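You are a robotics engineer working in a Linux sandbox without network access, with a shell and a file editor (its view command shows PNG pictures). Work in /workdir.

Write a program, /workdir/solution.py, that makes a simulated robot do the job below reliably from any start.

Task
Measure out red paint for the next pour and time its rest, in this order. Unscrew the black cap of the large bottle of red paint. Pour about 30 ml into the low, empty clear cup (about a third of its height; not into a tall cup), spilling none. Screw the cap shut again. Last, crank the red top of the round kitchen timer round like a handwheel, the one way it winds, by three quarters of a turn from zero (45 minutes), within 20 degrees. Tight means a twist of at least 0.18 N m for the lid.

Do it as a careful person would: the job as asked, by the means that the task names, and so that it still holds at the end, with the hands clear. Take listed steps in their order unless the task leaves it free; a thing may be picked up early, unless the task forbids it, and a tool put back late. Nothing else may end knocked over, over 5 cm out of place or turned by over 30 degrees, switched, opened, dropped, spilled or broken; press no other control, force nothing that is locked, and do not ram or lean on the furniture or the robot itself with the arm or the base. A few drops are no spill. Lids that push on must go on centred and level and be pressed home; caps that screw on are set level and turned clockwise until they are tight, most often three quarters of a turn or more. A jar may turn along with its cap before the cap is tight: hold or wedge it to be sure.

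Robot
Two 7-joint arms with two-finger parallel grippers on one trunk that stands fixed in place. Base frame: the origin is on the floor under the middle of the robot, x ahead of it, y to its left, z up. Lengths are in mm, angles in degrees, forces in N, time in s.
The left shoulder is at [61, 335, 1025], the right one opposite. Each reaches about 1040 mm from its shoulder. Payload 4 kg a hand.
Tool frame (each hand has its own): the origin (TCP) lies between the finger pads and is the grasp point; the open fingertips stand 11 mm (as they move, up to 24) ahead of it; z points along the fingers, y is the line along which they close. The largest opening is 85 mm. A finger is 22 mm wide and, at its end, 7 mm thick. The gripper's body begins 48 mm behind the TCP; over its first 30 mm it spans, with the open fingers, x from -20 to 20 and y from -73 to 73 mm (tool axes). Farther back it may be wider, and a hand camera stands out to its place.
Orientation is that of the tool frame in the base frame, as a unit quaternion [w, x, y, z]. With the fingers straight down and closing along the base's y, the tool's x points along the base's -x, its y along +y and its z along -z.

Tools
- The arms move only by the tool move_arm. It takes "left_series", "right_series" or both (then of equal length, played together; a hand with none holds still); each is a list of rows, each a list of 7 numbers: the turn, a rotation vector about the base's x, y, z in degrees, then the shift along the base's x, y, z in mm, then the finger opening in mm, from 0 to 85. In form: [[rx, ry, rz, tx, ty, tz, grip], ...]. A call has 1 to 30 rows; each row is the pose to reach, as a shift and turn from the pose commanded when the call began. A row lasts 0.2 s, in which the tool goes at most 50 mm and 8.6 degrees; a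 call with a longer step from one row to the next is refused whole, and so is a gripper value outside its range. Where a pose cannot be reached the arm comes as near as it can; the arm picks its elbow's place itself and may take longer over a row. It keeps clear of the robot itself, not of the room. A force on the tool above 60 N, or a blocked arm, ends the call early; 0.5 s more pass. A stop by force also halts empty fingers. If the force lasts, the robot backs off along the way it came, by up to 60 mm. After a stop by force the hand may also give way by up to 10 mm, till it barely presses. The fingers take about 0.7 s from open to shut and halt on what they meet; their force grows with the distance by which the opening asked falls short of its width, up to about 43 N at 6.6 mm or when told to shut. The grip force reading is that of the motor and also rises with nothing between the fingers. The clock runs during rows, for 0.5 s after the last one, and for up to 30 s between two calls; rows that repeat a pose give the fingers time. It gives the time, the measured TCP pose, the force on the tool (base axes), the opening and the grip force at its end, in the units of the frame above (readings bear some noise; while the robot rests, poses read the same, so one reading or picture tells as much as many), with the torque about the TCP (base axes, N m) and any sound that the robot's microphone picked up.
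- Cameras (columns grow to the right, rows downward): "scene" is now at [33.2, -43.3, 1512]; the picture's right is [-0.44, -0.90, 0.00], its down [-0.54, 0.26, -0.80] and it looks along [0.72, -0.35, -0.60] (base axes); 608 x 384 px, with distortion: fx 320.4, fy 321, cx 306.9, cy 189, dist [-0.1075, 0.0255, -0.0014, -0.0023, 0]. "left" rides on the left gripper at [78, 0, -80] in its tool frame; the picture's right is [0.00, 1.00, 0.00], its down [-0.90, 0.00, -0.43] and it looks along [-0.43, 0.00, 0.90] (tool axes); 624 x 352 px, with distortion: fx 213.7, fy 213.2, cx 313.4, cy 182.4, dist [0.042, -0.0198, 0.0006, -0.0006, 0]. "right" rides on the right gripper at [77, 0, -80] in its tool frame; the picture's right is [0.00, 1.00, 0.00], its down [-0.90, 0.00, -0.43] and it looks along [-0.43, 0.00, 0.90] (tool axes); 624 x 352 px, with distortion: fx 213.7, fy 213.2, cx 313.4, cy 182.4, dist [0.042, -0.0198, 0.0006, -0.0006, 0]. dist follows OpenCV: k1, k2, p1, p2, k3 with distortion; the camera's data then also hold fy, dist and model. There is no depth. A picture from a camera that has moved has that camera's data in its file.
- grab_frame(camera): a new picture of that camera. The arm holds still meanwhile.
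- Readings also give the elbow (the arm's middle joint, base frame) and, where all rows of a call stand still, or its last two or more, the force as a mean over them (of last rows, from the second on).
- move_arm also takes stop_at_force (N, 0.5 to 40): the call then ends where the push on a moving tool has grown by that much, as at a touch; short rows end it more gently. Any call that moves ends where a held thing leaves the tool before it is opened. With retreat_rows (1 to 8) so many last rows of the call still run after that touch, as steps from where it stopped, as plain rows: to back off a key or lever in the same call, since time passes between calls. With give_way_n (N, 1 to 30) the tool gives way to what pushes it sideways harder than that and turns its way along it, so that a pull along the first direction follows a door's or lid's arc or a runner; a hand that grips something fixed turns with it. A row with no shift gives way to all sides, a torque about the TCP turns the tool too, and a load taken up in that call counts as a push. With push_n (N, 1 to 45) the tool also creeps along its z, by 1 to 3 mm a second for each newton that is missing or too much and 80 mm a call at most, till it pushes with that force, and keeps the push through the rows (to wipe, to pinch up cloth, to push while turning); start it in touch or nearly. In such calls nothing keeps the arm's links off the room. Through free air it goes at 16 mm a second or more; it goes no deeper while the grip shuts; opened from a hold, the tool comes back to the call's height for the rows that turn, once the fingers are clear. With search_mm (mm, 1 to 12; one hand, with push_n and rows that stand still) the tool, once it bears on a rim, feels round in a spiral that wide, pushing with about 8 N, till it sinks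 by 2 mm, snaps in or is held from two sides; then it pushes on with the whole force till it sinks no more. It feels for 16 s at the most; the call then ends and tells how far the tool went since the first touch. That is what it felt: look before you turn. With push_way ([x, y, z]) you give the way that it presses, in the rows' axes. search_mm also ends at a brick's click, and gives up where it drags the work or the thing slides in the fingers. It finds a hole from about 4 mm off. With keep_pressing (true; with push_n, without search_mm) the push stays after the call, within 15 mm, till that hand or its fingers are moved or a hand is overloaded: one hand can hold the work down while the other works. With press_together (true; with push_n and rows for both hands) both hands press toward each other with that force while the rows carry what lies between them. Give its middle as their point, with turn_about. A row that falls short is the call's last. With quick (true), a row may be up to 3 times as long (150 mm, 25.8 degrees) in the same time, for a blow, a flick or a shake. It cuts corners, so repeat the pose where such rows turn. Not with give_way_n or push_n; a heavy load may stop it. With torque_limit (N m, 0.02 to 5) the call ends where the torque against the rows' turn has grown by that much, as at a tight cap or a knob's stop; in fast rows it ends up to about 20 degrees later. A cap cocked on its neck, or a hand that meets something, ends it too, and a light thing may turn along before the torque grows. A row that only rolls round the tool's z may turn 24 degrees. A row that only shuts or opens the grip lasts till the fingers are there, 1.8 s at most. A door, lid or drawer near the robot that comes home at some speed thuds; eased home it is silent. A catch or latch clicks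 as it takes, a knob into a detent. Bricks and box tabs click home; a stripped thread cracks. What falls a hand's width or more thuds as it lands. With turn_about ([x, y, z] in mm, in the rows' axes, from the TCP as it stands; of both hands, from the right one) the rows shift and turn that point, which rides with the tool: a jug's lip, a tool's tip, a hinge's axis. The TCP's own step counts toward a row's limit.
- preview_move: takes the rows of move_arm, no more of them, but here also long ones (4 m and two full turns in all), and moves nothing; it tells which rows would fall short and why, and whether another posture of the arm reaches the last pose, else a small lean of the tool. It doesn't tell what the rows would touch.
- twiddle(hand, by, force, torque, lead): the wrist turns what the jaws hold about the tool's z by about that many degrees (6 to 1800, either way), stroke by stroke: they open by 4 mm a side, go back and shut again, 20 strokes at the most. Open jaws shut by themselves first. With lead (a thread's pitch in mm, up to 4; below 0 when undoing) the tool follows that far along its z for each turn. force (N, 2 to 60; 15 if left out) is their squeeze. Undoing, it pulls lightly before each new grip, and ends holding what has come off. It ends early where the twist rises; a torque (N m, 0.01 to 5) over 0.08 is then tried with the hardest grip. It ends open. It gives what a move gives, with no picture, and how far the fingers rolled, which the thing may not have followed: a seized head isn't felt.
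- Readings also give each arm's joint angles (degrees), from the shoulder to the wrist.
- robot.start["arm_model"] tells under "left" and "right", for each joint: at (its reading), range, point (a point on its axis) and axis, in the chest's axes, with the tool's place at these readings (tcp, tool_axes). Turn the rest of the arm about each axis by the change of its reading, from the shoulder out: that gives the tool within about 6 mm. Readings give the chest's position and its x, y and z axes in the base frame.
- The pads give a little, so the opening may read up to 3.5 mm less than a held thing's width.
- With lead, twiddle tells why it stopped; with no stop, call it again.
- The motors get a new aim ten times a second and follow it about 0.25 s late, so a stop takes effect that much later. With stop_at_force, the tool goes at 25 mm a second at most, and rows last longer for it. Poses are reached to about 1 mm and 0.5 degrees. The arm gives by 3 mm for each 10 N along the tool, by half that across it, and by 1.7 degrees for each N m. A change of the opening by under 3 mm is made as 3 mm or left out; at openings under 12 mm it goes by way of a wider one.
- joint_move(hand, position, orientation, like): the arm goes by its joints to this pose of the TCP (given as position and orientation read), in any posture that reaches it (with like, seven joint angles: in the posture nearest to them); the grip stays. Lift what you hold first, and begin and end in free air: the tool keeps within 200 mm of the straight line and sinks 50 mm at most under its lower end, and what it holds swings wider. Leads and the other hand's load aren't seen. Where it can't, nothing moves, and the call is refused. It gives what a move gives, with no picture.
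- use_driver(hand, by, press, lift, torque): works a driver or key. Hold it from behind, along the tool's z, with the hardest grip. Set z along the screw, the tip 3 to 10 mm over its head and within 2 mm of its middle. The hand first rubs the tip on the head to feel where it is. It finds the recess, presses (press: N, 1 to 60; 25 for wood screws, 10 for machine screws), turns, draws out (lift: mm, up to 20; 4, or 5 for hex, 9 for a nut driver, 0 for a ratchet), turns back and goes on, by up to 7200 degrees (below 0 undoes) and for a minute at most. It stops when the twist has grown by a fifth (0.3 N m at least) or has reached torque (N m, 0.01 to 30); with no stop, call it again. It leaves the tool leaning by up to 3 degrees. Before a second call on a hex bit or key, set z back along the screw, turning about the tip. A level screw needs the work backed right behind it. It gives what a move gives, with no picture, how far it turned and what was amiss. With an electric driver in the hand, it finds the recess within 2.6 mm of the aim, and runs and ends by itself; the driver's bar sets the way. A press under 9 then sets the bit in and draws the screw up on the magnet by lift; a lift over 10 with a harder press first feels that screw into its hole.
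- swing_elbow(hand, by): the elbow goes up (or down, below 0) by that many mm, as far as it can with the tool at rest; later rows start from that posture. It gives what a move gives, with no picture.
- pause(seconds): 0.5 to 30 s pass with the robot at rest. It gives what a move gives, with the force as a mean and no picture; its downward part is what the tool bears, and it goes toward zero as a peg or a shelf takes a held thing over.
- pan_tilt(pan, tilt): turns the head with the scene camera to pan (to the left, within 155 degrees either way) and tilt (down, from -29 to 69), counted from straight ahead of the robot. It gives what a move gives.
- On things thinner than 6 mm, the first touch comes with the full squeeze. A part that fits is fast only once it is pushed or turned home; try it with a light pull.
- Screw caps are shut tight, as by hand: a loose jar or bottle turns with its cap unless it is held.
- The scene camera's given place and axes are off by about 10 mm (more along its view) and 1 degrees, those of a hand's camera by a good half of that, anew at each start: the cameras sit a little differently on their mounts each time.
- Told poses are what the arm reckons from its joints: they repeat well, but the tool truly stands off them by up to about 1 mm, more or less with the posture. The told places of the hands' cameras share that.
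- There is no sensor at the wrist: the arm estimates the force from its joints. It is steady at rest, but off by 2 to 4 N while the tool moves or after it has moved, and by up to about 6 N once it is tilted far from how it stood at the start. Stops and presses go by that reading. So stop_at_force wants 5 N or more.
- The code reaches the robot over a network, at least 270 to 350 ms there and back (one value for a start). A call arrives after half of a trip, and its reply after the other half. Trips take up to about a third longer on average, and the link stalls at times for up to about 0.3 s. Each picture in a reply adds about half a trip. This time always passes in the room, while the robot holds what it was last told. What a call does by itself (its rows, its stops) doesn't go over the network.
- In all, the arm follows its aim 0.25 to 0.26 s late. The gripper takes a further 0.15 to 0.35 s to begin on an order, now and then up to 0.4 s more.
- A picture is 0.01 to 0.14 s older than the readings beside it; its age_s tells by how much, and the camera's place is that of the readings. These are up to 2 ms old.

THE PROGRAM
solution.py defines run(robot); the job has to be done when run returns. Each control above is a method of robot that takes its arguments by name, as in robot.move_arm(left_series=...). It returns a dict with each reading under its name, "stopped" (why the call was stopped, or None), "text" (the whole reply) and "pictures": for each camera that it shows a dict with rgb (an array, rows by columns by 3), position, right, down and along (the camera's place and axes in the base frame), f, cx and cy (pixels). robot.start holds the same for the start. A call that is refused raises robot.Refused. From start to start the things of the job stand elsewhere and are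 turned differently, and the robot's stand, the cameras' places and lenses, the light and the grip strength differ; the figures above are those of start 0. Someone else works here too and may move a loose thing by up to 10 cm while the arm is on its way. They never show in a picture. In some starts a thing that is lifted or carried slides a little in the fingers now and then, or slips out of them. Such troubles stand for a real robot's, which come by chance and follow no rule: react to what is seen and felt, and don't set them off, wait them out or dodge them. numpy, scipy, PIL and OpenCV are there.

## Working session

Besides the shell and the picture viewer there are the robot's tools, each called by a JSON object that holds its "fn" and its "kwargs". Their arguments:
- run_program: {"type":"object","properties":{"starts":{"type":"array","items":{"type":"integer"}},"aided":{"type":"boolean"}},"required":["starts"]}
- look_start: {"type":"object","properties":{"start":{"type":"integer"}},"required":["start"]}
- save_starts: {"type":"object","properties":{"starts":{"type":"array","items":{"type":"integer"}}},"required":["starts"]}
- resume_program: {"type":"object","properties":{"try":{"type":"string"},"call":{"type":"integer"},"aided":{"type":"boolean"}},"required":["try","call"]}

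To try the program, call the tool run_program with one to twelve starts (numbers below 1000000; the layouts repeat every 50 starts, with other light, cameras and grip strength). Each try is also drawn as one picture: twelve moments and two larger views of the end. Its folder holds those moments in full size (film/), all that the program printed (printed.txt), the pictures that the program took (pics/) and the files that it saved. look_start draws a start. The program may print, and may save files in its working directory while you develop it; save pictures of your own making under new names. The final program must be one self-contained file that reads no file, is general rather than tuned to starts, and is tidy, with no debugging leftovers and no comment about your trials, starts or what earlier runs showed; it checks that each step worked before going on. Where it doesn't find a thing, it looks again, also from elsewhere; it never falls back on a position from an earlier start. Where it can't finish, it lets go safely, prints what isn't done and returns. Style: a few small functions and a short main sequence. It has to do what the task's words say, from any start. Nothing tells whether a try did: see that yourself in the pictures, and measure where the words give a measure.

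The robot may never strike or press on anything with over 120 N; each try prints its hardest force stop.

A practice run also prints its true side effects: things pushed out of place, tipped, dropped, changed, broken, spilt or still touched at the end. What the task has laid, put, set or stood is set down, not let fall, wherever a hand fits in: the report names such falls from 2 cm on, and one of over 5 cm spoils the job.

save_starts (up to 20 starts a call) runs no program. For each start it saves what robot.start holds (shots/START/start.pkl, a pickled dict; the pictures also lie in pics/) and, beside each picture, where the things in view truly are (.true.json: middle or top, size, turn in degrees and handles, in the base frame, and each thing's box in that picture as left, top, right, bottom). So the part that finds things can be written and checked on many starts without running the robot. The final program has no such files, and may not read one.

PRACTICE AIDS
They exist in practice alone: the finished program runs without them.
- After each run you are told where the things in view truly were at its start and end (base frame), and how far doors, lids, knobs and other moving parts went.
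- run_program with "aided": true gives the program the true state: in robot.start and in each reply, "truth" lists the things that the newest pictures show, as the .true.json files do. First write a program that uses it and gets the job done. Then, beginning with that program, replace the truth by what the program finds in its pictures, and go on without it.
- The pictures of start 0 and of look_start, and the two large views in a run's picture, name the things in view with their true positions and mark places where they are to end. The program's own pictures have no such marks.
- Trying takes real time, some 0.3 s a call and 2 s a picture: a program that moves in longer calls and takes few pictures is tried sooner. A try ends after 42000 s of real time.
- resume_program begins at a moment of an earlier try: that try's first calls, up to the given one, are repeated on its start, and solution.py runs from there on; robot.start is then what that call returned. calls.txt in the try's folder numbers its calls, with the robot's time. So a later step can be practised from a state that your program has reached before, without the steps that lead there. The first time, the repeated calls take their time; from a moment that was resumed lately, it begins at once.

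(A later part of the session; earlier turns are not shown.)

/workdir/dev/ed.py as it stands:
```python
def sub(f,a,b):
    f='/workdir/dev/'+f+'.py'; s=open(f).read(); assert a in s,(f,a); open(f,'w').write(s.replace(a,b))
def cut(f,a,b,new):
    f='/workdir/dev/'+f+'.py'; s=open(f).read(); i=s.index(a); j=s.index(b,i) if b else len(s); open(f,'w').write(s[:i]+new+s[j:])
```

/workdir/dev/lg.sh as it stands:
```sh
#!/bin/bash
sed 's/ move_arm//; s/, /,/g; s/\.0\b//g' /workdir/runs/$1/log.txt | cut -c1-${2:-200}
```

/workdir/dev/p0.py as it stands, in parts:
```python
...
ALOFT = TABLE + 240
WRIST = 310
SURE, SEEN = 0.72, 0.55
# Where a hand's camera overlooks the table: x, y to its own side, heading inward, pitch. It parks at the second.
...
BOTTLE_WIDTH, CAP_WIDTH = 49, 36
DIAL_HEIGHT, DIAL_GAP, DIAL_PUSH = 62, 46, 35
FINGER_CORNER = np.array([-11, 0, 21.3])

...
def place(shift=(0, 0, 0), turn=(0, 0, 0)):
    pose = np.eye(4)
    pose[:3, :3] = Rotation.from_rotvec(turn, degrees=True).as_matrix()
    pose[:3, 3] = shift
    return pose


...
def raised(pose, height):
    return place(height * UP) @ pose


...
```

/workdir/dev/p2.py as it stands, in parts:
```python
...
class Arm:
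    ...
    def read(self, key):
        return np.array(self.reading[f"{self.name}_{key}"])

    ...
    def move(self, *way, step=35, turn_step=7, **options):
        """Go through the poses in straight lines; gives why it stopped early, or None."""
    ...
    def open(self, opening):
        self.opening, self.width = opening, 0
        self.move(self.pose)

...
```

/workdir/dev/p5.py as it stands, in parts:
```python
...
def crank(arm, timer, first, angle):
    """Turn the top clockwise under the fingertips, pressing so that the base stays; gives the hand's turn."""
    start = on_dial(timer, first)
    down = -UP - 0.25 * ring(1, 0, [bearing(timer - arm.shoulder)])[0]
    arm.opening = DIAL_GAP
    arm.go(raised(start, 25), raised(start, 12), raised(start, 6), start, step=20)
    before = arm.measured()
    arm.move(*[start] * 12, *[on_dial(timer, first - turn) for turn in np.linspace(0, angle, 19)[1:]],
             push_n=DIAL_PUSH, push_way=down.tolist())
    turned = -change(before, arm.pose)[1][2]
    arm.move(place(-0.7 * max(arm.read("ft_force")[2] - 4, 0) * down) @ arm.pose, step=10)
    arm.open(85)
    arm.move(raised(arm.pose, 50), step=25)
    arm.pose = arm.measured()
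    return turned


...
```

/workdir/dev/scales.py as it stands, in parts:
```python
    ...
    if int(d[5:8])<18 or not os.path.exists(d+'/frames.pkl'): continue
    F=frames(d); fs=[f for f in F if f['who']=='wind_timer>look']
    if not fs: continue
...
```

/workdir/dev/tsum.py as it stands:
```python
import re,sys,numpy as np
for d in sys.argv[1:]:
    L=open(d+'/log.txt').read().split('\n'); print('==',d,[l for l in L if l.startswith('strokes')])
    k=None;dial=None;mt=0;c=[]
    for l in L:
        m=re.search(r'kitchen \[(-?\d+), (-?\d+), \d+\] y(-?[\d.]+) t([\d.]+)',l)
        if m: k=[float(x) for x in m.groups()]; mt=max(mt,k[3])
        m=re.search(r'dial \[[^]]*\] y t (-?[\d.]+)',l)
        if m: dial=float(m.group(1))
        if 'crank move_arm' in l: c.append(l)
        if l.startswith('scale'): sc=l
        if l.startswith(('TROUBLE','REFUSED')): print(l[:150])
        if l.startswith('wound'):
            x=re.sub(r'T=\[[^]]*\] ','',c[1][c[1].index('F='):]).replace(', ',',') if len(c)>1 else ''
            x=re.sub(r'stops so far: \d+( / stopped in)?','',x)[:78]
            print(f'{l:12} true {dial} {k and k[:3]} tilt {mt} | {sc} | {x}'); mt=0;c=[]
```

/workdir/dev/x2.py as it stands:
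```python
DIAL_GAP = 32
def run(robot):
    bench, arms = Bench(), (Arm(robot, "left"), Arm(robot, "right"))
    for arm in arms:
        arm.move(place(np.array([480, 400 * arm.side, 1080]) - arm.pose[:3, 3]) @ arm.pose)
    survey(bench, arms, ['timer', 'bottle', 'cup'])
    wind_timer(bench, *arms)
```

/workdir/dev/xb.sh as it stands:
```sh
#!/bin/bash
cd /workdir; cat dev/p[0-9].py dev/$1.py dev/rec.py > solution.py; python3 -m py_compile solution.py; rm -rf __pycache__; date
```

{"fn": "run_program", "kwargs": {"starts": [13,17,22,2,10,6], "aided": true}}

```text
start 13: the program ran to its end; ended at 185 s after 84 calls; force stops 0; side effects: none; picture: runs/023_start13/film.png
truly, at the start (base frame, mm): large paint bottle middle [708.0, 282.0, 854.0], turned -24.0 degrees; clean paint cup middle [772.0, 103.0, 802.0], turned 6.0 degrees; dial middle [862.0, -23.0, 828.0], turned to 0.0 degrees (shut 0.0, open 355.0); lid middle [708.0, 282.0, 921.0], turned -24.0 degrees
truly, at the end (base frame, mm): large paint bottle middle [708.0, 282.0, 854.0], turned -24.0 degrees; clean paint cup middle [772.0, 103.0, 802.0], turned 6.0 degrees; dial middle [853.0, -41.0, 828.0], turned to 279.9 degrees (shut 0.0, open 355.0); lid middle [708.0, 282.0, 921.0], turned -24.0 degrees; lid middle [909.0, 478.0, 850.0], turned -70.0 degrees; lid middle [909.0, 544.0, 850.0], turned -110.0 degrees; small paint bottle middle [909.0, 478.0, 820.0], turned -70.0 degrees
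truly, parts that move: dial turns from 0 (shut) to 355 (open) degrees: 0 at the start, 0 to 282.2 on the way, 279.9 at the end

start 17: the program ran to its end; ended at 188 s after 84 calls; force stops 0; side effects: none; picture: runs/023_start17/film.png
truly, at the start (base frame, mm): large paint bottle middle [774.0, 307.0, 854.0], turned 84.0 degrees; clean paint cup middle [751.0, -12.0, 802.0], turned 74.0 degrees; dial middle [892.0, -174.0, 828.0], turned to 0.0 degrees (shut 0.0, open 355.0); lid middle [774.0, 307.0, 921.0], turned 84.0 degrees
truly, at the end (base frame, mm): large paint bottle middle [774.0, 307.0, 854.0], turned 84.0 degrees; clean paint cup middle [751.0, -12.0, 802.0], turned 74.0 degrees; dial middle [879.0, -195.0, 828.0], turned to 267.8 degrees (shut 0.0, open 355.0); lid middle [774.0, 307.0, 921.0], turned 84.0 degrees
truly, parts that move: dial turns from 0 (shut) to 355 (open) degrees: 0 at the start, 0 to 270 on the way, 267.8 at the end

start 22: the program ran to its end; ended at 189 s after 84 calls; force stops 0; side effects: none; picture: runs/023_start22/film.png
truly, at the start (base frame, mm): large paint bottle middle [713.0, 481.0, 854.0], turned -50.0 degrees; clean paint cup middle [653.0, 77.0, 802.0], turned 56.0 degrees; dial middle [884.0, -164.0, 828.0], turned to 0.0 degrees (shut 0.0, open 355.0)
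truly, at the end (base frame, mm): large paint bottle middle [713.0, 481.0, 854.0], turned -50.0 degrees; clean paint cup middle [653.0, 77.0, 802.0], turned 56.0 degrees; dial middle [871.0, -184.0, 828.0], turned to 267.1 degrees (shut 0.0, open 355.0); lid middle [713.0, 481.0, 921.0], turned -50.0 degrees; lid middle [911.0, 462.0, 850.0], turned -70.0 degrees; lid middle [913.0, 527.0, 850.0], turned -110.0 degrees; small paint bottle middle [911.0, 462.0, 820.0], turned -70.0 degrees
truly, parts that move: dial turns from 0 (shut) to 355 (open) degrees: 0 at the start, 0 to 269.5 on the way, 267.1 at the end

start 2: the program ran to its end; ended at 190 s after 84 calls; force stops 0; side effects: none; picture: runs/023_start2/film.png
truly, at the start (base frame, mm): large paint bottle middle [787.0, 146.0, 854.0], turned 43.0 degrees; clean paint cup middle [793.0, 48.0, 802.0], turned -71.0 degrees; dial middle [874.0, -216.0, 828.0], turned to 0.0 degrees (shut 0.0, open 355.0); lid middle [787.0, 146.0, 921.0], turned 43.0 degrees
truly, at the end (base frame, mm): large paint bottle middle [787.0, 146.0, 854.0], turned 43.0 degrees; clean paint cup middle [793.0, 48.0, 802.0], turned -71.0 degrees; dial middle [867.0, -222.0, 828.0], turned to 272.2 degrees (shut 0.0, open 355.0); lid middle [787.0, 146.0, 921.0], turned 43.0 degrees
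truly, parts that move: dial turns from 0 (shut) to 355 (open) degrees: 0 at the start, 0 to 274.4 on the way, 272.2 at the end

start 10: the program ran to its end; ended at 186 s after 84 calls; force stops 0; side effects: none; picture: runs/023_start10/film.png
truly, at the start (base frame, mm): large paint bottle middle [773.0, 333.0, 854.0], turned 110.0 degrees; clean paint cup middle [635.0, -138.0, 802.0], turned 47.0 degrees; dial middle [810.0, -117.0, 828.0], turned to 0.0 degrees (shut 0.0, open 355.0)
truly, at the end (base frame, mm): large paint bottle middle [773.0, 333.0, 854.0], turned 110.0 degrees; clean paint cup middle [635.0, -138.0, 802.0], turned 47.0 degrees; dial middle [789.0, -118.0, 828.0], turned to 273.3 degrees (shut 0.0, open 355.0); lid middle [773.0, 333.0, 921.0], turned 110.0 degrees
truly, parts that move: dial turns from 0 (shut) to 355 (open) degrees: 0 at the start, 0 to 275.6 on the way, 273.3 at the end

start 6: the program ran to its end; ended at 193 s after 84 calls; force stops 0; side effects: none; picture: runs/023_start6/film.png
truly, at the start (base frame, mm): large paint bottle middle [809.0, 35.0, 854.0], turned -171.0 degrees; clean paint cup middle [800.0, -67.0, 802.0], turned -53.0 degrees; dial middle [665.0, -268.0, 828.0], turned to 0.0 degrees (shut 0.0, open 355.0); kitchen timer middle [665.0, -268.0, 797.0], turned -134.0 degrees; lid middle [809.0, 35.0, 921.0], turned -171.0 degrees
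truly, at the end (base frame, mm): large paint bottle middle [809.0, 35.0, 854.0], turned -171.0 degrees; clean paint cup middle [800.0, -67.0, 802.0], turned -53.0 degrees; dial middle [677.0, -276.0, 828.0], turned to 273.7 degrees (shut 0.0, open 355.0); kitchen timer middle [677.0, -276.0, 797.0], turned -144.0 degrees
truly, parts that move: dial turns from 0 (shut) to 355 (open) degrees: 0 at the start, 0 to 276.3 on the way, 273.7 at the end
```

```bash
cd /workdir; python3 dev/tsum.py runs/023*
```

```text
== runs/023_start10 ['strokes left 3.862195089526871 70']
wound -0.1   true 0.0 [810.0, -117.0, -164.0] tilt 0 | scale -14.7 2253 105.2 47.2 | 
wound 64.9   true 65.8 [799.0, -119.0, -165.0] tilt 0 | scale -20.0 1930 104.9 53.2 | F=[1.1,-2.0,3.3] gap=32.0 J=[7,76,-18,56,87,-44,-45]  row 30 (left hand): the 
wound 130.9  true 130.1 [799.0, -119.0, -164.0] tilt 0 | scale -25.3 933 105.6 46.8 | F=[-0.1,-1.8,1.8] gap=32.0 J=[6,75,-19,59,85,-43,-42]  row 30 (left hand): the
wound 194.3  true 194.8 [791.0, -122.0, -169.0] tilt 0 | scale 26.1 2120 100.5 46.6 | F=[1.3,-1.3,3.2] gap=31.7 J=[6,76,-21,60,86,-42,-42]  row 30 (left hand): the 
wound 258.4  true 259.4 [788.0, -122.0, -170.0] tilt 0 | scale 20.6 2412 99.0 53.0 | F=[0.4,-0.6,2.9] gap=31.7 J=[5,75,-23,62,86,-41,-39]  row 30 (left hand): the 
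wound 274.1  true 274.3 [789.0, -118.0, -170.0] tilt 0 | scale 5.5 2315 99.6 51.2 | F=[0.2,-3.2,2.1] gap=32.0 J=[39,67,-3,80,-34,-49,21]  row 30 (left hand): the 
== runs/023_start13 ['strokes right 56.57781733547304 70']
wound 0.0    true 0.0 [862.0, -23.0, 37.0] tilt 0 | scale 5.2 1858 -213.3 3.2 | 
wound 62.1   true 65.2 [863.0, -21.0, 39.0] tilt 0 | scale 3.2 1946 110.2 2.2 | F=[1.5,-1.1,5.1] gap=28.1 J=[43,72,11,64,-77,-48,39]  row 30 (right hand): the
wound 123.0  true 130.0 [860.0, -26.0, 43.0] tilt 1.0 | scale 2.3 1811 -62.2 2.3 | F=[1.8,-2.2,3.0] gap=28.1 J=[44,73,14,63,-80,-46,40]  row 30 (right hand): the
wound 189.5  true 194.8 [857.0, -35.0, 41.0] tilt 0 | scale -4.3 2127 -217.8 2.1 | F=[1.0,-3.0,4.8] gap=28.1 J=[44,72,14,65,-79,-46,38]  row 30 (right hand): the
wound 255.7  true 260.6 [853.0, -42.0, 41.0] tilt 0 | scale -10.5 1125 167.5 1.6 | F=[1.3,-2.6,4.5] gap=32.0 J=[44,71,14,67,-76,-46,36]  row 30 (right hand): the
wound 278.1  true 280.9 [853.0, -41.0, 40.0] tilt 0 | scale 27.2 942 109.4 3.4 | F=[0.6,-2.7,3.1] gap=32.0 J=[10,66,-2,85,30,-49,-12]  row 30 (right hand): the
== runs/023_start17 ['strokes right 46.123171572441564 70']
wound 0.1    true 0.0 [892.0, -174.0, -141.0] tilt 0 | scale 7.3 1928 127.4 41.5 | 
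wound 61.2   true 60.1 [890.0, -178.0, -146.0] tilt 1.0 | scale 2.5 1700 123.7 35.6 | F=[-1.8,-0.7,2.2] gap=29.1 J=[31,71,7,67,-72,-51,37]  row 30 (right hand): the
wound 119.0  true 118.0 [892.0, -178.0, -144.0] tilt 0 | scale 6.6 983 125.6 36.2 | F=[-1.4,1.1,2.1] gap=29.1 J=[32,71,11,68,-74,-48,36]  row 30 (right hand): the
wound 179.0  true 178.8 [884.0, -186.0, -145.0] tilt 0 | scale 5.3 1917 124.4 34.6 | F=[-1.7,0.3,1.9] gap=31.9 J=[33,71,12,68,-74,-48,35]  row 30 (right hand): the
wound 241.7  true 241.1 [878.0, -193.0, -148.0] tilt 0 | scale -0.3 2109 121.4 36.4 | F=[-0.7,-0.4,3.9] gap=31.6 J=[33,70,12,70,-73,-49,33]  row 30 (right hand): th
wound 269.2  true 268.8 [879.0, -195.0, -151.0] tilt 0 | scale 29.1 1516 118.3 32.5 | F=[-1.4,-1.2,1.5] gap=28.8 J=[10,64,2,92,2,-53,-2]  row 30 (right hand): the a
== runs/023_start2 ['strokes right 43.386149165878805 70']
wound 0.0    true 0.0 [874.0, -216.0, 172.0] tilt 0 | scale 20.0 1552 161.3 1.4 | 
wound 57.9   true 59.5 [874.0, -219.0, 173.0] tilt 0 | scale 22.1 1103 92.8 1.9 | F=[2.2,1.6,1.6] gap=25.3 J=[30,69,9,73,-71,-51,32]  row 30 (right hand): the a
wound 119.6  true 120.6 [877.0, -210.0, 174.0] tilt 0 | scale 20.5 1471 213.9 0.8 | F=[-0.2,-1.2,2.1] gap=23.1 J=[31,69,10,73,-72,-51,32]  row 30 (right hand): th
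wound 181.2  true 180.9 [868.0, -218.0, 171.0] tilt 0 | scale 18.9 2018 90.2 2.7 | F=[-0.6,0.3,2.6] gap=27.9 J=[31,69,10,72,-73,-50,33]  row 30 (right hand): the
wound 245.3  true 243.9 [866.0, -223.0, 171.0] tilt 0 | scale 14.8 1855 92.4 1.6 | F=[0.3,0.5,2.1] gap=31.7 J=[31,68,9,75,-70,-52,30]  row 30 (right hand): the a
wound 273.7  true 273.1 [867.0, -222.0, 170.0] tilt 0 | scale -13.7 1814 213.8 1.0 | F=[1.4,-0.7,1.6] gap=31.7 J=[6,63,1,95,7,-55,-4]  row 30 (right hand): the arm
== runs/023_start22 ['strokes right 46.85877712532863 70']
wound 1.5    true 0.0 [884.0, -164.0, -46.0] tilt 0 | scale -16.7 2196 -135.2 53.6 | 
wound 61.5   true 61.0 [884.0, -164.0, -45.0] tilt 0 | scale -16.7 1779 -135.2 52.1 | F=[-4.5,5.6,3.2] gap=28.7 J=[34,71,11,68,-75,-49,36]  row 30 (right hand): the
wound 124.3  true 122.7 [879.0, -171.0, -47.0] tilt 0 | scale -20.8 2132 -136.5 60.1 | F=[-4.3,2.5,2.5] gap=32.0 J=[34,71,12,68,-75,-49,35]  row 30 (right hand): the
wound 184.0  true 183.3 [871.0, -181.0, -49.0] tilt 0 | scale -23.0 1288 -139.0 62.8 | F=[-2.3,2.3,2.3] gap=28.4 J=[34,70,12,71,-74,-49,33]  row 30 (right hand): the
wound 245.6  true 244.5 [870.0, -183.0, -49.0] tilt 0 | scale -23.9 1303 -138.3 54.4 | F=[-4.7,2.9,4.1] gap=31.7 J=[33,69,11,74,-70,-49,31]  row 30 (right hand): the
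wound 269.7  true 268.1 [871.0, -184.0, -50.0] tilt 0 | scale 11.2 2243 -139.0 55.2 | F=[-3.1,1.4,4.1] gap=29.0 J=[8,63,1,93,9,-53,-5]  row 30 (right hand): the arm
== runs/023_start6 ['strokes left -9.928469725660392 70']
wound 1.2    true 0.0 [665.0, -268.0, -134.0] tilt 0 | scale 14.8 2449 136.0 70.9 | 
wound 65.5   true 65.5 [669.0, -270.0, -136.0] tilt 0 | scale 8.2 2822 133.7 69.1 | F=[0.2,-0.5,2.6] gap=32.0 J=[20,73,-16,63,82,-46,-40]  row 30 (left hand): the
wound 130.2  true 131.1 [678.0, -275.0, -144.0] tilt 0 | scale -4.4 1457 125.9 69.5 | F=[0.1,0.4,2.4] gap=32.0 J=[20,74,-18,62,84,-45,-41]  row 30 (left hand): the 
wound 195.1  true 195.4 [676.0, -276.0, -143.0] tilt 0 | scale -9.2 1743 125.9 58.2 | F=[1.2,-1.5,1.3] gap=31.6 J=[19,75,-20,59,88,-43,-43]  row 30 (left hand): the
wound 260.9  true 260.7 [676.0, -276.0, -143.0] tilt 0 | scale -14.3 2790 126.6 64.4 | F=[-0.2,-1.0,2.0] gap=32.0 J=[18,76,-22,60,88,-42,-42]  row 30 (left hand): th
wound 275.2  true 274.8 [677.0, -276.0, -144.0] tilt 0 | scale -28.7 2683 126.6 65.1 | F=[0.1,-0.2,1.4] gap=31.6 J=[52,68,-4,78,-36,-49,23]  row 30 (left hand): the 
```

```bash
cd /workdir; dev/lg.sh 023_start22 175 | sed -n '/wound 61.5/,/wound 184/p' | sed 's/large p[^;]*;//; s/clean p[^;]*;//; s/lid [^;]*;\?//; s/stops so far: //; s/wind_timer>//' | grep -v -E "^locate|read_scale"; dev/lg.sh 023_start10 175 | sed -n '/wound -0.1/,/wound 130/p' | sed 's/large p[^;]*;//; s/clean p[^;]*;//; s/lid [^;]*;\?//; s/stops so far: //; s/wind_timer>//' | grep -v -E "^locate|read_scale"
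```

```text
wound 61.5
#38 t=93.4 crank right p=[871.3,-175.6,859.6] F=[-2.3,0.5,0.2] T=[-0.22,-0.12,-0.2] gap=32 J=[-6,69,0,66,75,-52,-46] 1
#38   truth dial [884,-164,828] y t 60.5
#39 t=100.7 crank right p=[868.4,-156.4,858.1] F=[-4.3,2.5,2.5] T=[-0.02,0.38,0.3] gap=32 J=[34,71,12,68,-75,-49,35] 2 / stopped in row 30 (right hand
#39   truth dial [884,-164,828] y t 124
#40 t=101.7 crank right p=[868.8,-157.1,858] F=[-4.1,3.6,4.5] T=[0.02,0.51,0.23] gap=32 J=[34,71,12,68,-75,-48,35] 2
#40   truth dial [884,-165,828] y t 124; kitchen [884,-165,797] y-45 t0 
#41 t=104.4 crank>open right p=[869,-159.2,855.6] F=[-3.4,4.4,1.7] T=[-0.01,0.42,0.04] gap=85.1 J=[34,71,12,68,-75,-48,35] 2
#41   truth dial [879,-171,828] y t 123.6; kitchen [879,-171,797] y-47 t0 
#42 t=105.9 crank right p=[869,-159,905.7] F=[-3.2,4.1,0.7] T=[-0.07,0.36,-0.01] gap=85.1 J=[34,65,11,70,-77,-47,40] 2
#42   truth dial [879,-171,828] y t 123.4
#43   truth dial [879,-171,828] y t 123.3
#45   truth dial [879,-171,828] y t 123
#47   truth dial [879,-171,828] y t 122.7
scale -20.8 2132 -136.5 60.1
wound 124.3
#49 t=115.4 crank right p=[865.8,-182.6,859.4] F=[-2.1,0.1,3.2] T=[-0.39,0.05,-0.22] gap=32 J=[-6,68,1,68,75,-52,-44] 2
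#49   truth dial [879,-171,828] y t 122.5
#50 t=122.7 crank right p=[862.2,-162.1,857.8] F=[-2.3,2.3,2.3] T=[0.02,0.37,0.19] gap=28.4 J=[34,70,12,71,-74,-49,33] 3 / stopped in row 30 (right ha
#50   truth dial [879,-171,828] y t 184.5
#51 t=123.8 crank right p=[863.1,-161.9,858] F=[-1.1,3.2,2.2] T=[0.02,0.15,0.19] gap=32 J=[34,70,12,70,-74,-48,34] 3
#52 t=125.6 crank>open right p=[861.9,-162.6,856.2] F=[-3.1,2.8,1.4] T=[0.03,0.42,0.22] gap=85.1 J=[34,70,12,70,-74,-48,34] 3
#52   truth dial [871,-181,828] y t 184.2; kitchen [871,-181,797] y-49 t0 
#53 t=127 crank right p=[861.9,-162.7,905.7] F=[-1.8,1.5,-0.5] T=[0.04,0.2,0.37] gap=85.1 J=[34,65,12,72,-76,-47,38] 3
#53   truth dial [871,-181,828] y t 184
#54   truth dial [871,-181,828] y t 183.9
#56   truth dial [871,-181,828] y t 183.6
#58   truth dial [871,-181,828] y t 183.3
scale -23 1288 -139 62.8
wound 184
wound -0.1
#27 t=69.8 crank left p=[794.2,-119.7,861.1] F=[0.8,-4.4,1.7] T=[0.28,-0.07,0.54] gap=32 J=[47,72,1,57,-79,-48,53] 
#27   truth dial [810,-117,828] y t -0
#28 t=77.1 crank left p=[803.6,-103.6,858.5] F=[1.1,-2,3.3] T=[0.08,0.14,-0.4] gap=32 J=[7,76,-18,56,87,-44,-45] 1 / stopped in row 30 (left hand): th
#28   truth dial [810,-118,828] y t 67.2; kitchen [810,-118,797] y-164 t0 
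#29 t=78.1 crank left p=[803.6,-103.7,858.6] F=[1.3,-1.8,3.3] T=[0.07,0.14,-0.41] gap=32 J=[7,76,-17,56,87,-44,-46] 1
#29   truth dial [810,-118,828] y t 67.1
#30 t=79.9 crank>open left p=[803.4,-104,857.1] F=[2.4,-1.3,-1.5] T=[-0.2,0,-0.53] gap=85.1 J=[7,76,-17,57,87,-43,-45] 1
#30   truth dial [799,-119,828] y t 66.8; kitchen [799,-119,797] y-165 t0 
#31 t=81.3 crank left p=[803.5,-103.6,907.1] F=[2.3,-1.1,0.1] T=[0.1,-0.02,-0.43] gap=85.1 J=[8,70,-16,58,88,-43,-50] 1
#31   truth dial [799,-119,828] y t 66.7
#32   truth dial [799,-119,828] y t 66.5
#34   truth dial [799,-119,828] y t 66.1
#36   truth dial [799,-119,828] y t 65.9
#37   truth dial [799,-119,828] y t 65.8
scale -20 1930 104.9 53.2
wound 64.9
#38 t=92.1 crank left p=[783.7,-121.6,860.9] F=[0.9,-2.1,2.8] T=[0.3,0.05,0.33] gap=31.7 J=[47,72,-2,59,-77,-51,52] 1
#38   truth dial [799,-119,828] y t 65.4
#39 t=99.4 crank left p=[792.5,-105.7,858.4] F=[-0.1,-1.8,1.8] T=[-0.01,-0.07,-0.19] gap=32 J=[6,75,-19,59,85,-43,-42] 2 / stopped in row 30 (left han
#39   truth dial [799,-119,828] y t 131.3; kitchen [799,-119,797] y-164 t0 
#40 t=100.4 crank left p=[792.5,-105.8,858.6] F=[-0.2,-1.9,2.2] T=[-0.07,-0.03,-0.19] gap=32 J=[7,75,-19,60,86,-43,-42] 2
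#41 t=103 crank>open left p=[792.2,-107,857.7] F=[2,-1.8,0.3] T=[0.02,0.13,-0.36] gap=85.1 J=[7,75,-19,59,86,-43,-42] 2
#41   truth dial [799,-119,828] y t 130.9
#42 t=104.4 crank left p=[791.7,-106.2,907] F=[1.7,-1.5,0.1] T=[0.19,0.02,-0.41] gap=85.1 J=[7,70,-18,61,87,-42,-47] 2
#42   truth dial [799,-119,828] y t 130.8
#43   truth dial [799,-119,828] y t 130.7
#44   truth dial [799,-119,828] y t 130.6
#45   truth dial [799,-119,828] y t 130.4
#46   truth dial [799,-119,828] y t 130.3
#47   truth dial [799,-119,828] y t 130.1
scale -25.3 933 105.6 46.8
wound 130.9
```

```bash
cd /workdir; python3 - <<'E'
import sys; sys.path.insert(0,'dev')
from ed import *
sub('p5','''    arm.move(place(-0.7 * max(arm.read("ft_force")[2] - 4, 0) * down) @ arm.pose, step=10)
    arm.open(85)
    arm.move(raised(arm.pose, 50), step=25)
''','''    for _ in range(2):
        arm.move(place(-(SAG * max(arm.read("ft_force")[2], 0) + 5) * down) @ arm.pose, step=8)
    arm.opening = 85
    arm.move(raised(arm.pose, 35), step=25)
''')
sub('p0','DIAL_HEIGHT, DIAL_GAP, DIAL_PUSH = 62, 46, 35\n','DIAL_HEIGHT, DIAL_GAP, DIAL_PUSH = 62, 32, 35\n')
sub('p0','WRIST = 310\n','WRIST, SAG = 310, 0.7\n')
E
sed -i 1d dev/x2.py; dev/xb.sh x2
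```

```text
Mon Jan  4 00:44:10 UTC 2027
```

{"fn": "run_program", "kwargs": {"starts": [22,10,20,25,14,18], "aided": true}}

```text
start 22: the program ran to its end; ended at 188 s after 84 calls; force stops 0; side effects: none; picture: runs/024_start22/film.png
truly, at the start (base frame, mm): large paint bottle middle [713.0, 481.0, 854.0], turned -50.0 degrees; clean paint cup middle [653.0, 77.0, 802.0], turned 56.0 degrees; dial middle [884.0, -164.0, 828.0], turned to 0.0 degrees (shut 0.0, open 355.0)
truly, at the end (base frame, mm): large paint bottle middle [713.0, 481.0, 854.0], turned -50.0 degrees; clean paint cup middle [653.0, 77.0, 802.0], turned 56.0 degrees; dial middle [885.0, -165.0, 828.0], turned to 269.4 degrees (shut 0.0, open 355.0); lid middle [713.0, 481.0, 921.0], turned -50.0 degrees; lid middle [911.0, 462.0, 850.0], turned -70.0 degrees; lid middle [913.0, 527.0, 850.0], turned -110.0 degrees; small paint bottle middle [911.0, 462.0, 820.0], turned -70.0 degrees
truly, parts that move: dial turns from 0 (shut) to 355 (open) degrees: 0 at the start, 0 to 271.6 on the way, 269.4 at the end

start 10: the program ran to its end; ended at 185 s after 84 calls; force stops 0; side effects: none; picture: runs/024_start10/film.png
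truly, at the start (base frame, mm): large paint bottle middle [773.0, 333.0, 854.0], turned 110.0 degrees; clean paint cup middle [635.0, -138.0, 802.0], turned 47.0 degrees; dial middle [810.0, -117.0, 828.0], turned to 0.0 degrees (shut 0.0, open 355.0)
truly, at the end (base frame, mm): large paint bottle middle [773.0, 333.0, 854.0], turned 110.0 degrees; clean paint cup middle [635.0, -138.0, 802.0], turned 47.0 degrees; dial middle [811.0, -118.0, 828.0], turned to 273.0 degrees (shut 0.0, open 355.0); lid middle [773.0, 333.0, 921.0], turned 110.0 degrees
truly, parts that move: dial turns from 0 (shut) to 355 (open) degrees: 0 at the start, 0 to 275.4 on the way, 273 at the end

start 20: the program crashed; ended at 220 s after 104 calls; force stops 0; side effects: none; picture: runs/024_start20/film.png
truly, at the start (base frame, mm): large paint bottle middle [857.0, 133.0, 854.0], turned 146.0 degrees; clean paint cup middle [817.0, 23.0, 802.0], turned -143.0 degrees; dial middle [680.0, -417.0, 828.0], turned to 0.0 degrees (shut 0.0, open 355.0)
truly, at the end (base frame, mm): large paint bottle middle [857.0, 133.0, 854.0], turned 146.0 degrees; clean paint cup middle [817.0, 23.0, 802.0], turned -143.0 degrees; dial middle [694.0, -402.0, 828.0], turned to 267.5 degrees (shut 0.0, open 355.0); kitchen timer middle [694.0, -402.0, 797.0], turned 127.0 degrees; silicone spatula middle [1038.0, -434.0, 834.0], turned 58.0 degrees; paint cup middle [1016.0, -468.0, 802.0], turned -97.0 degrees
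truly, parts that move: dial turns from 0 (shut) to 355 (open) degrees: 0 at the start, 0 to 269 on the way, 267.5 at the end
Traceback (most recent call last):
  File "solution.py", line 995, in run
    _run(_Rec(robot))
    ~~~~^^^^^^^^^^^^^
  File "solution.py", line 962, in run
    wind_timer(bench, *arms)
    ~~~~~~~~~~^^^^^^^^^^^^^^
  File "solution.py", line 913, in wind_timer
    return arm.park()
           ~~~~~~~~^^
  File "solution.py", line 411, in park
    self.travel(rest)
    ~~~~~~~~~~~^^^^^^
  File "solution.py", line 396, in travel
    self.go(up, *[up @ place(turn=-share * twist * UP) for share in (0.5, 1) if abs(twist) > 100])
    ~~~~~~~^^^^^^^^^^^^^^^^^^^^^^^^^^^^^^^^^^^^^^^^^^^^^^^^^^^^^^^^^^^^^^^^^^^^^^^^^^^^^^^^^^^^^^^
  File "solution.py", line 356, in go
    raise Trouble(f"the {self.name} arm stopped: {stopped}")
<run_path>.Trouble: the left arm stopped: stopped in row 5 (left hand): the arm was blocked (hand on the other arm); the commanded pose is now the measured one

start 25: the program ran to its end; ended at 192 s after 84 calls; force stops 0; side effects: none; picture: runs/024_start25/film.png
truly, at the start (base frame, mm): large paint bottle middle [878.0, 180.0, 854.0], turned -139.0 degrees; clean paint cup middle [882.0, -265.0, 802.0], turned -44.0 degrees; dial middle [694.0, -228.0, 828.0], turned to 0.0 degrees (shut 0.0, open 355.0); kitchen timer middle [694.0, -228.0, 797.0], turned -103.0 degrees
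truly, at the end (base frame, mm): large paint bottle middle [878.0, 180.0, 854.0], turned -139.0 degrees; clean paint cup middle [882.0, -265.0, 802.0], turned -44.0 degrees; dial middle [694.0, -228.0, 828.0], turned to 273.7 degrees (shut 0.0, open 355.0); kitchen timer middle [694.0, -228.0, 797.0], turned -103.0 degrees; lid middle [878.0, 180.0, 921.0], turned -139.0 degrees
truly, parts that move: dial turns from 0 (shut) to 355 (open) degrees: 0 at the start, 0 to 276.6 on the way, 273.7 at the end

start 14: the program ran to its end; ended at 156 s after 73 calls; force stops 0; side effects: none; picture: runs/024_start14/film.png
truly, at the start (base frame, mm): large paint bottle middle [728.0, 216.0, 854.0], turned -20.0 degrees; clean paint cup middle [867.0, 35.0, 802.0], turned -62.0 degrees; dial middle [675.0, -106.0, 828.0], turned to 0.0 degrees (shut 0.0, open 355.0); lid middle [728.0, 216.0, 921.0], turned -20.0 degrees; kitchen timer middle [675.0, -106.0, 797.0], turned 75.0 degrees
truly, at the end (base frame, mm): large paint bottle middle [728.0, 216.0, 854.0], turned -20.0 degrees; clean paint cup middle [867.0, 35.0, 802.0], turned -62.0 degrees; dial middle [676.0, -107.0, 828.0], turned to 268.6 degrees (shut 0.0, open 355.0); lid middle [728.0, 216.0, 921.0], turned -20.0 degrees; kitchen timer middle [676.0, -107.0, 797.0], turned 75.0 degrees
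truly, parts that move: dial turns from 0 (shut) to 355 (open) degrees: 0 at the start, 0 to 270.9 on the way, 268.6 at the end

start 18: the program ran to its end; ended at 186 s after 84 calls; force stops 0; side effects: none; picture: runs/024_start18/film.png
truly, at the start (base frame, mm): large paint bottle middle [675.0, 293.0, 854.0], turned -156.0 degrees; clean paint cup middle [870.0, -200.0, 802.0], turned 5.0 degrees; dial middle [689.0, 26.0, 828.0], turned to 0.0 degrees (shut 0.0, open 355.0); lid middle [675.0, 293.0, 921.0], turned -156.0 degrees; kitchen timer middle [689.0, 26.0, 797.0], turned -98.0 degrees
truly, at the end (base frame, mm): large paint bottle middle [675.0, 293.0, 854.0], turned -156.0 degrees; clean paint cup middle [870.0, -200.0, 802.0], turned 5.0 degrees; dial middle [689.0, 26.0, 828.0], turned to 272.7 degrees (shut 0.0, open 355.0); lid middle [675.0, 293.0, 921.0], turned -156.0 degrees; lid middle [936.0, 419.0, 850.0], turned -70.0 degrees
truly, parts that move: dial turns from 0 (shut) to 355 (open) degrees: 0 at the start, 0 to 274.9 on the way, 272.7 at the end
```

```bash
cd /workdir; python3 dev/tsum.py runs/024* | cut -c1-150
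```

```text
== runs/024_start10 ['strokes left 3.777344851069625 70']
wound -0.4   true 0.0 [810.0, -117.0, -164.0] tilt 0 | scale -14.5 2249 105.1 47.1 | 
wound 65.6   true 65.8 [810.0, -118.0, -164.0] tilt 0 | scale -20.5 1952 105.1 60.5 | F=[0.4,-1.7,3.8] gap=32.0 J=[7,76,-17,56,86,-44,-46]  row 30 (le
wound 130.2  true 130.6 [811.0, -118.0, -164.0] tilt 0 | scale -25.1 960 105.1 51.3 | F=[0.3,-1.8,2.8] gap=32.0 J=[6,76,-19,56,89,-43,-46]  row 30 (le
wound 196.4  true 195.9 [811.0, -118.0, -164.0] tilt 0 | scale 29.9 2100 106.3 51.4 | F=[0.3,-1.3,2.0] gap=31.7 J=[5,77,-25,56,94,-40,-46]  row 30 (le
wound 261.6  true 261.1 [811.0, -118.0, -163.0] tilt 0 | scale 24.6 2443 106.2 52.6 | F=[1.4,-2.0,2.3] gap=31.7 J=[5,78,-25,56,94,-40,-46]  row 30 (le
wound 274.3  true 274.0 [811.0, -118.0, -164.0] tilt 0 | scale 11.1 2322 105.4 56.0 | F=[1.5,-3.9,2.7] gap=32.4 J=[39,68,-4,74,-40,-47,26]  row 30 (le
== runs/024_start14 ['strokes left -0.7366053221119131 70']
wound 0.0    true 0.0 [675.0, -106.0, 75.0] tilt 0 | scale -15.4 885 -168.4 1.8 | 
wound 68.5   true 67.4 [676.0, -106.0, 75.0] tilt 0 | scale -23.9 1711 -205.6 2.3 | F=[-4.6,3.6,-0.4] gap=32.0 J=[5,66,-17,87,72,-51,-20]  row 30 (lef
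wound 135.8  true 135.1 [676.0, -107.0, 75.0] tilt 0 | scale 28.8 2390 -201.7 2.1 | F=[-4.9,0.8,1.0] gap=31.7 J=[12,65,-5,87,68,-59,-25]  row 30 (left
wound 202.9  true 202.7 [676.0, -107.0, 75.0] tilt 0 | scale 21.8 2142 -199.9 3.0 | F=[-4.5,1.5,-0.5] gap=32.3 J=[14,64,-1,87,66,-62,-26]  row 30 (lef
wound 268.4  true 269.7 [676.0, -107.0, 75.0] tilt 0 | scale 16.2 2295 187.1 1.6 | F=[-3.6,3.1,-1.3] gap=32.0 J=[14,64,-1,87,66,-62,-25]  row 30 (left
== runs/024_start18 ['strokes right 54.955346651279996 70']
wound 0.3    true 0.0 [689.0, 26.0, -98.0] tilt 0 | scale -8.3 1947 172.1 62.2 | 
wound 69.1   true 67.5 [689.0, 26.0, -98.0] tilt 0 | scale -17.2 1933 171.9 57.7 | F=[-2.9,-2.0,38.3] gap=32.4 J=[54,65,2,84,-80,-65,31] 
wound 134.5  true 133.9 [689.0, 26.0, -98.0] tilt 0 | scale -23.2 1313 171.3 51.4 | F=[-2.5,-2.6,40.4] gap=32.4 J=[54,65,1,84,-80,-66,31] 
wound 202.2  true 199.8 [689.0, 26.0, -98.0] tilt 0 | scale -29.8 1528 172.4 54.4 | F=[-2.1,-2.2,40.3] gap=32.8 J=[54,65,1,84,-80,-66,31] 
wound 266.8  true 264.3 [689.0, 26.0, -98.0] tilt 0 | scale 24.7 2597 171.5 60.0 | F=[-4.9,-3.1,40.4] gap=29.2 J=[54,65,1,84,-80,-66,31] 
wound 276.0  true 273.5 [689.0, 26.0, -98.0] tilt 0 | scale 16.3 2892 172.3 54.4 | F=[-3.5,-4.5,37.1] gap=32.8 J=[21,59,4,110,27,-67,-8] 
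== runs/024_start20 ['strokes left -27.67329659889242 46']
wound 2.8    true 0.0 [680.0, -417.0, 133.0] tilt 0 | scale -16.9 2548 45.9 10.6 | 
wound 43.3   true 38.4 [691.0, -409.0, 131.0] tilt 0 | scale 2.6 1721 153.5 1.3 | F=[0.1,2.0,2.6] gap=27.6 J=[38,82,-7,38,74,-33,-53]  row 30 (left ha
wound 77.8   true 70.1 [697.0, -406.0, 129.0] tilt 0 | scale 28.1 900 48.9 2.4 | F=[0.5,4.1,1.6] gap=28.0 J=[36,82,-9,38,77,-32,-53]  row 30 (left han
wound 119.5  true 112.4 [697.0, -406.0, 129.0] tilt 0 | scale -13.4 1336 46.1 6.6 | F=[0.4,4.1,2.0] gap=32.4 J=[33,85,-21,34,91,-30,-57]  row 30 (left
wound 165.0  true 158.6 [695.0, -404.0, 129.0] tilt 0 | scale -0.1 2533 45.0 7.9 | F=[2.9,2.3,0.8] gap=32.4 J=[30,87,-32,34,101,-25,-58]  row 30 (left
wound 198.5  true 191.6 [695.0, -404.0, 129.0] tilt 0 | scale 26.5 2959 45.6 2.5 | F=[1.1,3.5,2.5] gap=31.6 J=[25,91,-62,43,77,-7,-8]  row 29 (left ha
wound 242.1  true 234.6 [695.0, -403.0, 128.0] tilt 0 | scale -17.2 2309 45.2 3.7 | F=[0.1,2.9,2.8] gap=31.6 J=[25,93,-68,36,165,-14,-88]  row 30 (lef
wound 277.1  true 267.7 [694.0, -402.0, 127.0] tilt 0 | scale 7.9 2516 130.8 1.6 | F=[0.5,2.8,1.0] gap=32.4 J=[24,94,-75,47,174,6,-93]  row 30 (left h
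== runs/024_start22 ['strokes right 46.82381211595159 70']
wound 0.4    true 0.0 [884.0, -164.0, -46.0] tilt 0 | scale -16.5 2171 -136.1 49.0 | 
wound 59.1   true 59.1 [884.0, -164.0, -46.0] tilt 0 | scale -15.1 2016 -136.0 56.0 | F=[-3.9,4.6,4.0] gap=30.4 J=[33,70,9,68,-74,-50,37]  row 30 (rig
wound 119.3  true 118.3 [884.0, -164.0, -45.0] tilt 0 | scale -15.2 2265 -135.9 60.7 | F=[-4.5,1.6,2.9] gap=28.7 J=[33,71,10,68,-75,-50,37]  row 30 (r
wound 178.6  true 177.3 [884.0, -164.0, -46.0] tilt 0 | scale -13.7 1439 -135.2 61.6 | F=[-2.4,3.1,2.0] gap=31.7 J=[34,71,10,68,-74,-49,36]  row 30 (r
wound 234.7  true 235.3 [885.0, -166.0, -46.0] tilt 0 | scale -10.5 1232 -135.8 49.0 | F=[-3.9,3.8,5.3] gap=28.1 J=[34,70,11,69,-75,-48,35]  row 30 (r
wound 271.4  true 270.3 [885.0, -165.0, -46.0] tilt 0 | scale 12.0 2161 -136.6 48.1 | F=[-3.7,1.3,5.6] gap=30.7 J=[20,64,6,88,-16,-48,2]  row 30 (righ
== runs/024_start25 ['strokes left -6.805522018074434 70']
wound -0.3   true 0.0 [694.0, -228.0, -103.0] tilt 0 | scale -13.3 1946 166.4 68.0 | 
wound 67.3   true 67.3 [694.0, -228.0, -103.0] tilt 0 | scale -20.4 1940 166.9 57.9 | F=[-2.1,1.4,1.6] gap=32.0 J=[17,72,-14,66,79,-48,-38]  row 30 (l
wound 131.5  true 132.3 [694.0, -228.0, -103.0] tilt 0 | scale -24.4 1890 167.1 57.5 | F=[-0.4,0.8,-0.2] gap=26.9 J=[16,73,-16,65,81,-46,-38]  row 30 
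wound 201.0  true 199.3 [694.0, -229.0, -103.0] tilt 0 | scale 26.8 797 167.8 51.7 | F=[-3.0,2.0,0.6] gap=32.0 J=[16,73,-17,65,82,-46,-38]  row 30 (le
wound 266.7  true 266.1 [694.0, -229.0, -102.0] tilt 0 | scale 20.0 1845 166.7 57.4 | F=[-3.7,2.1,0.9] gap=32.0 J=[16,73,-18,65,82,-45,-38]  row 30 (l
wound 275.8  true 274.9 [694.0, -228.0, -103.0] tilt 0 | scale 11.3 2261 167.1 58.4 | F=[-1.3,2.5,1.6] gap=31.6 J=[54,67,0,78,-49,-51,26]  row 30 (lef
```

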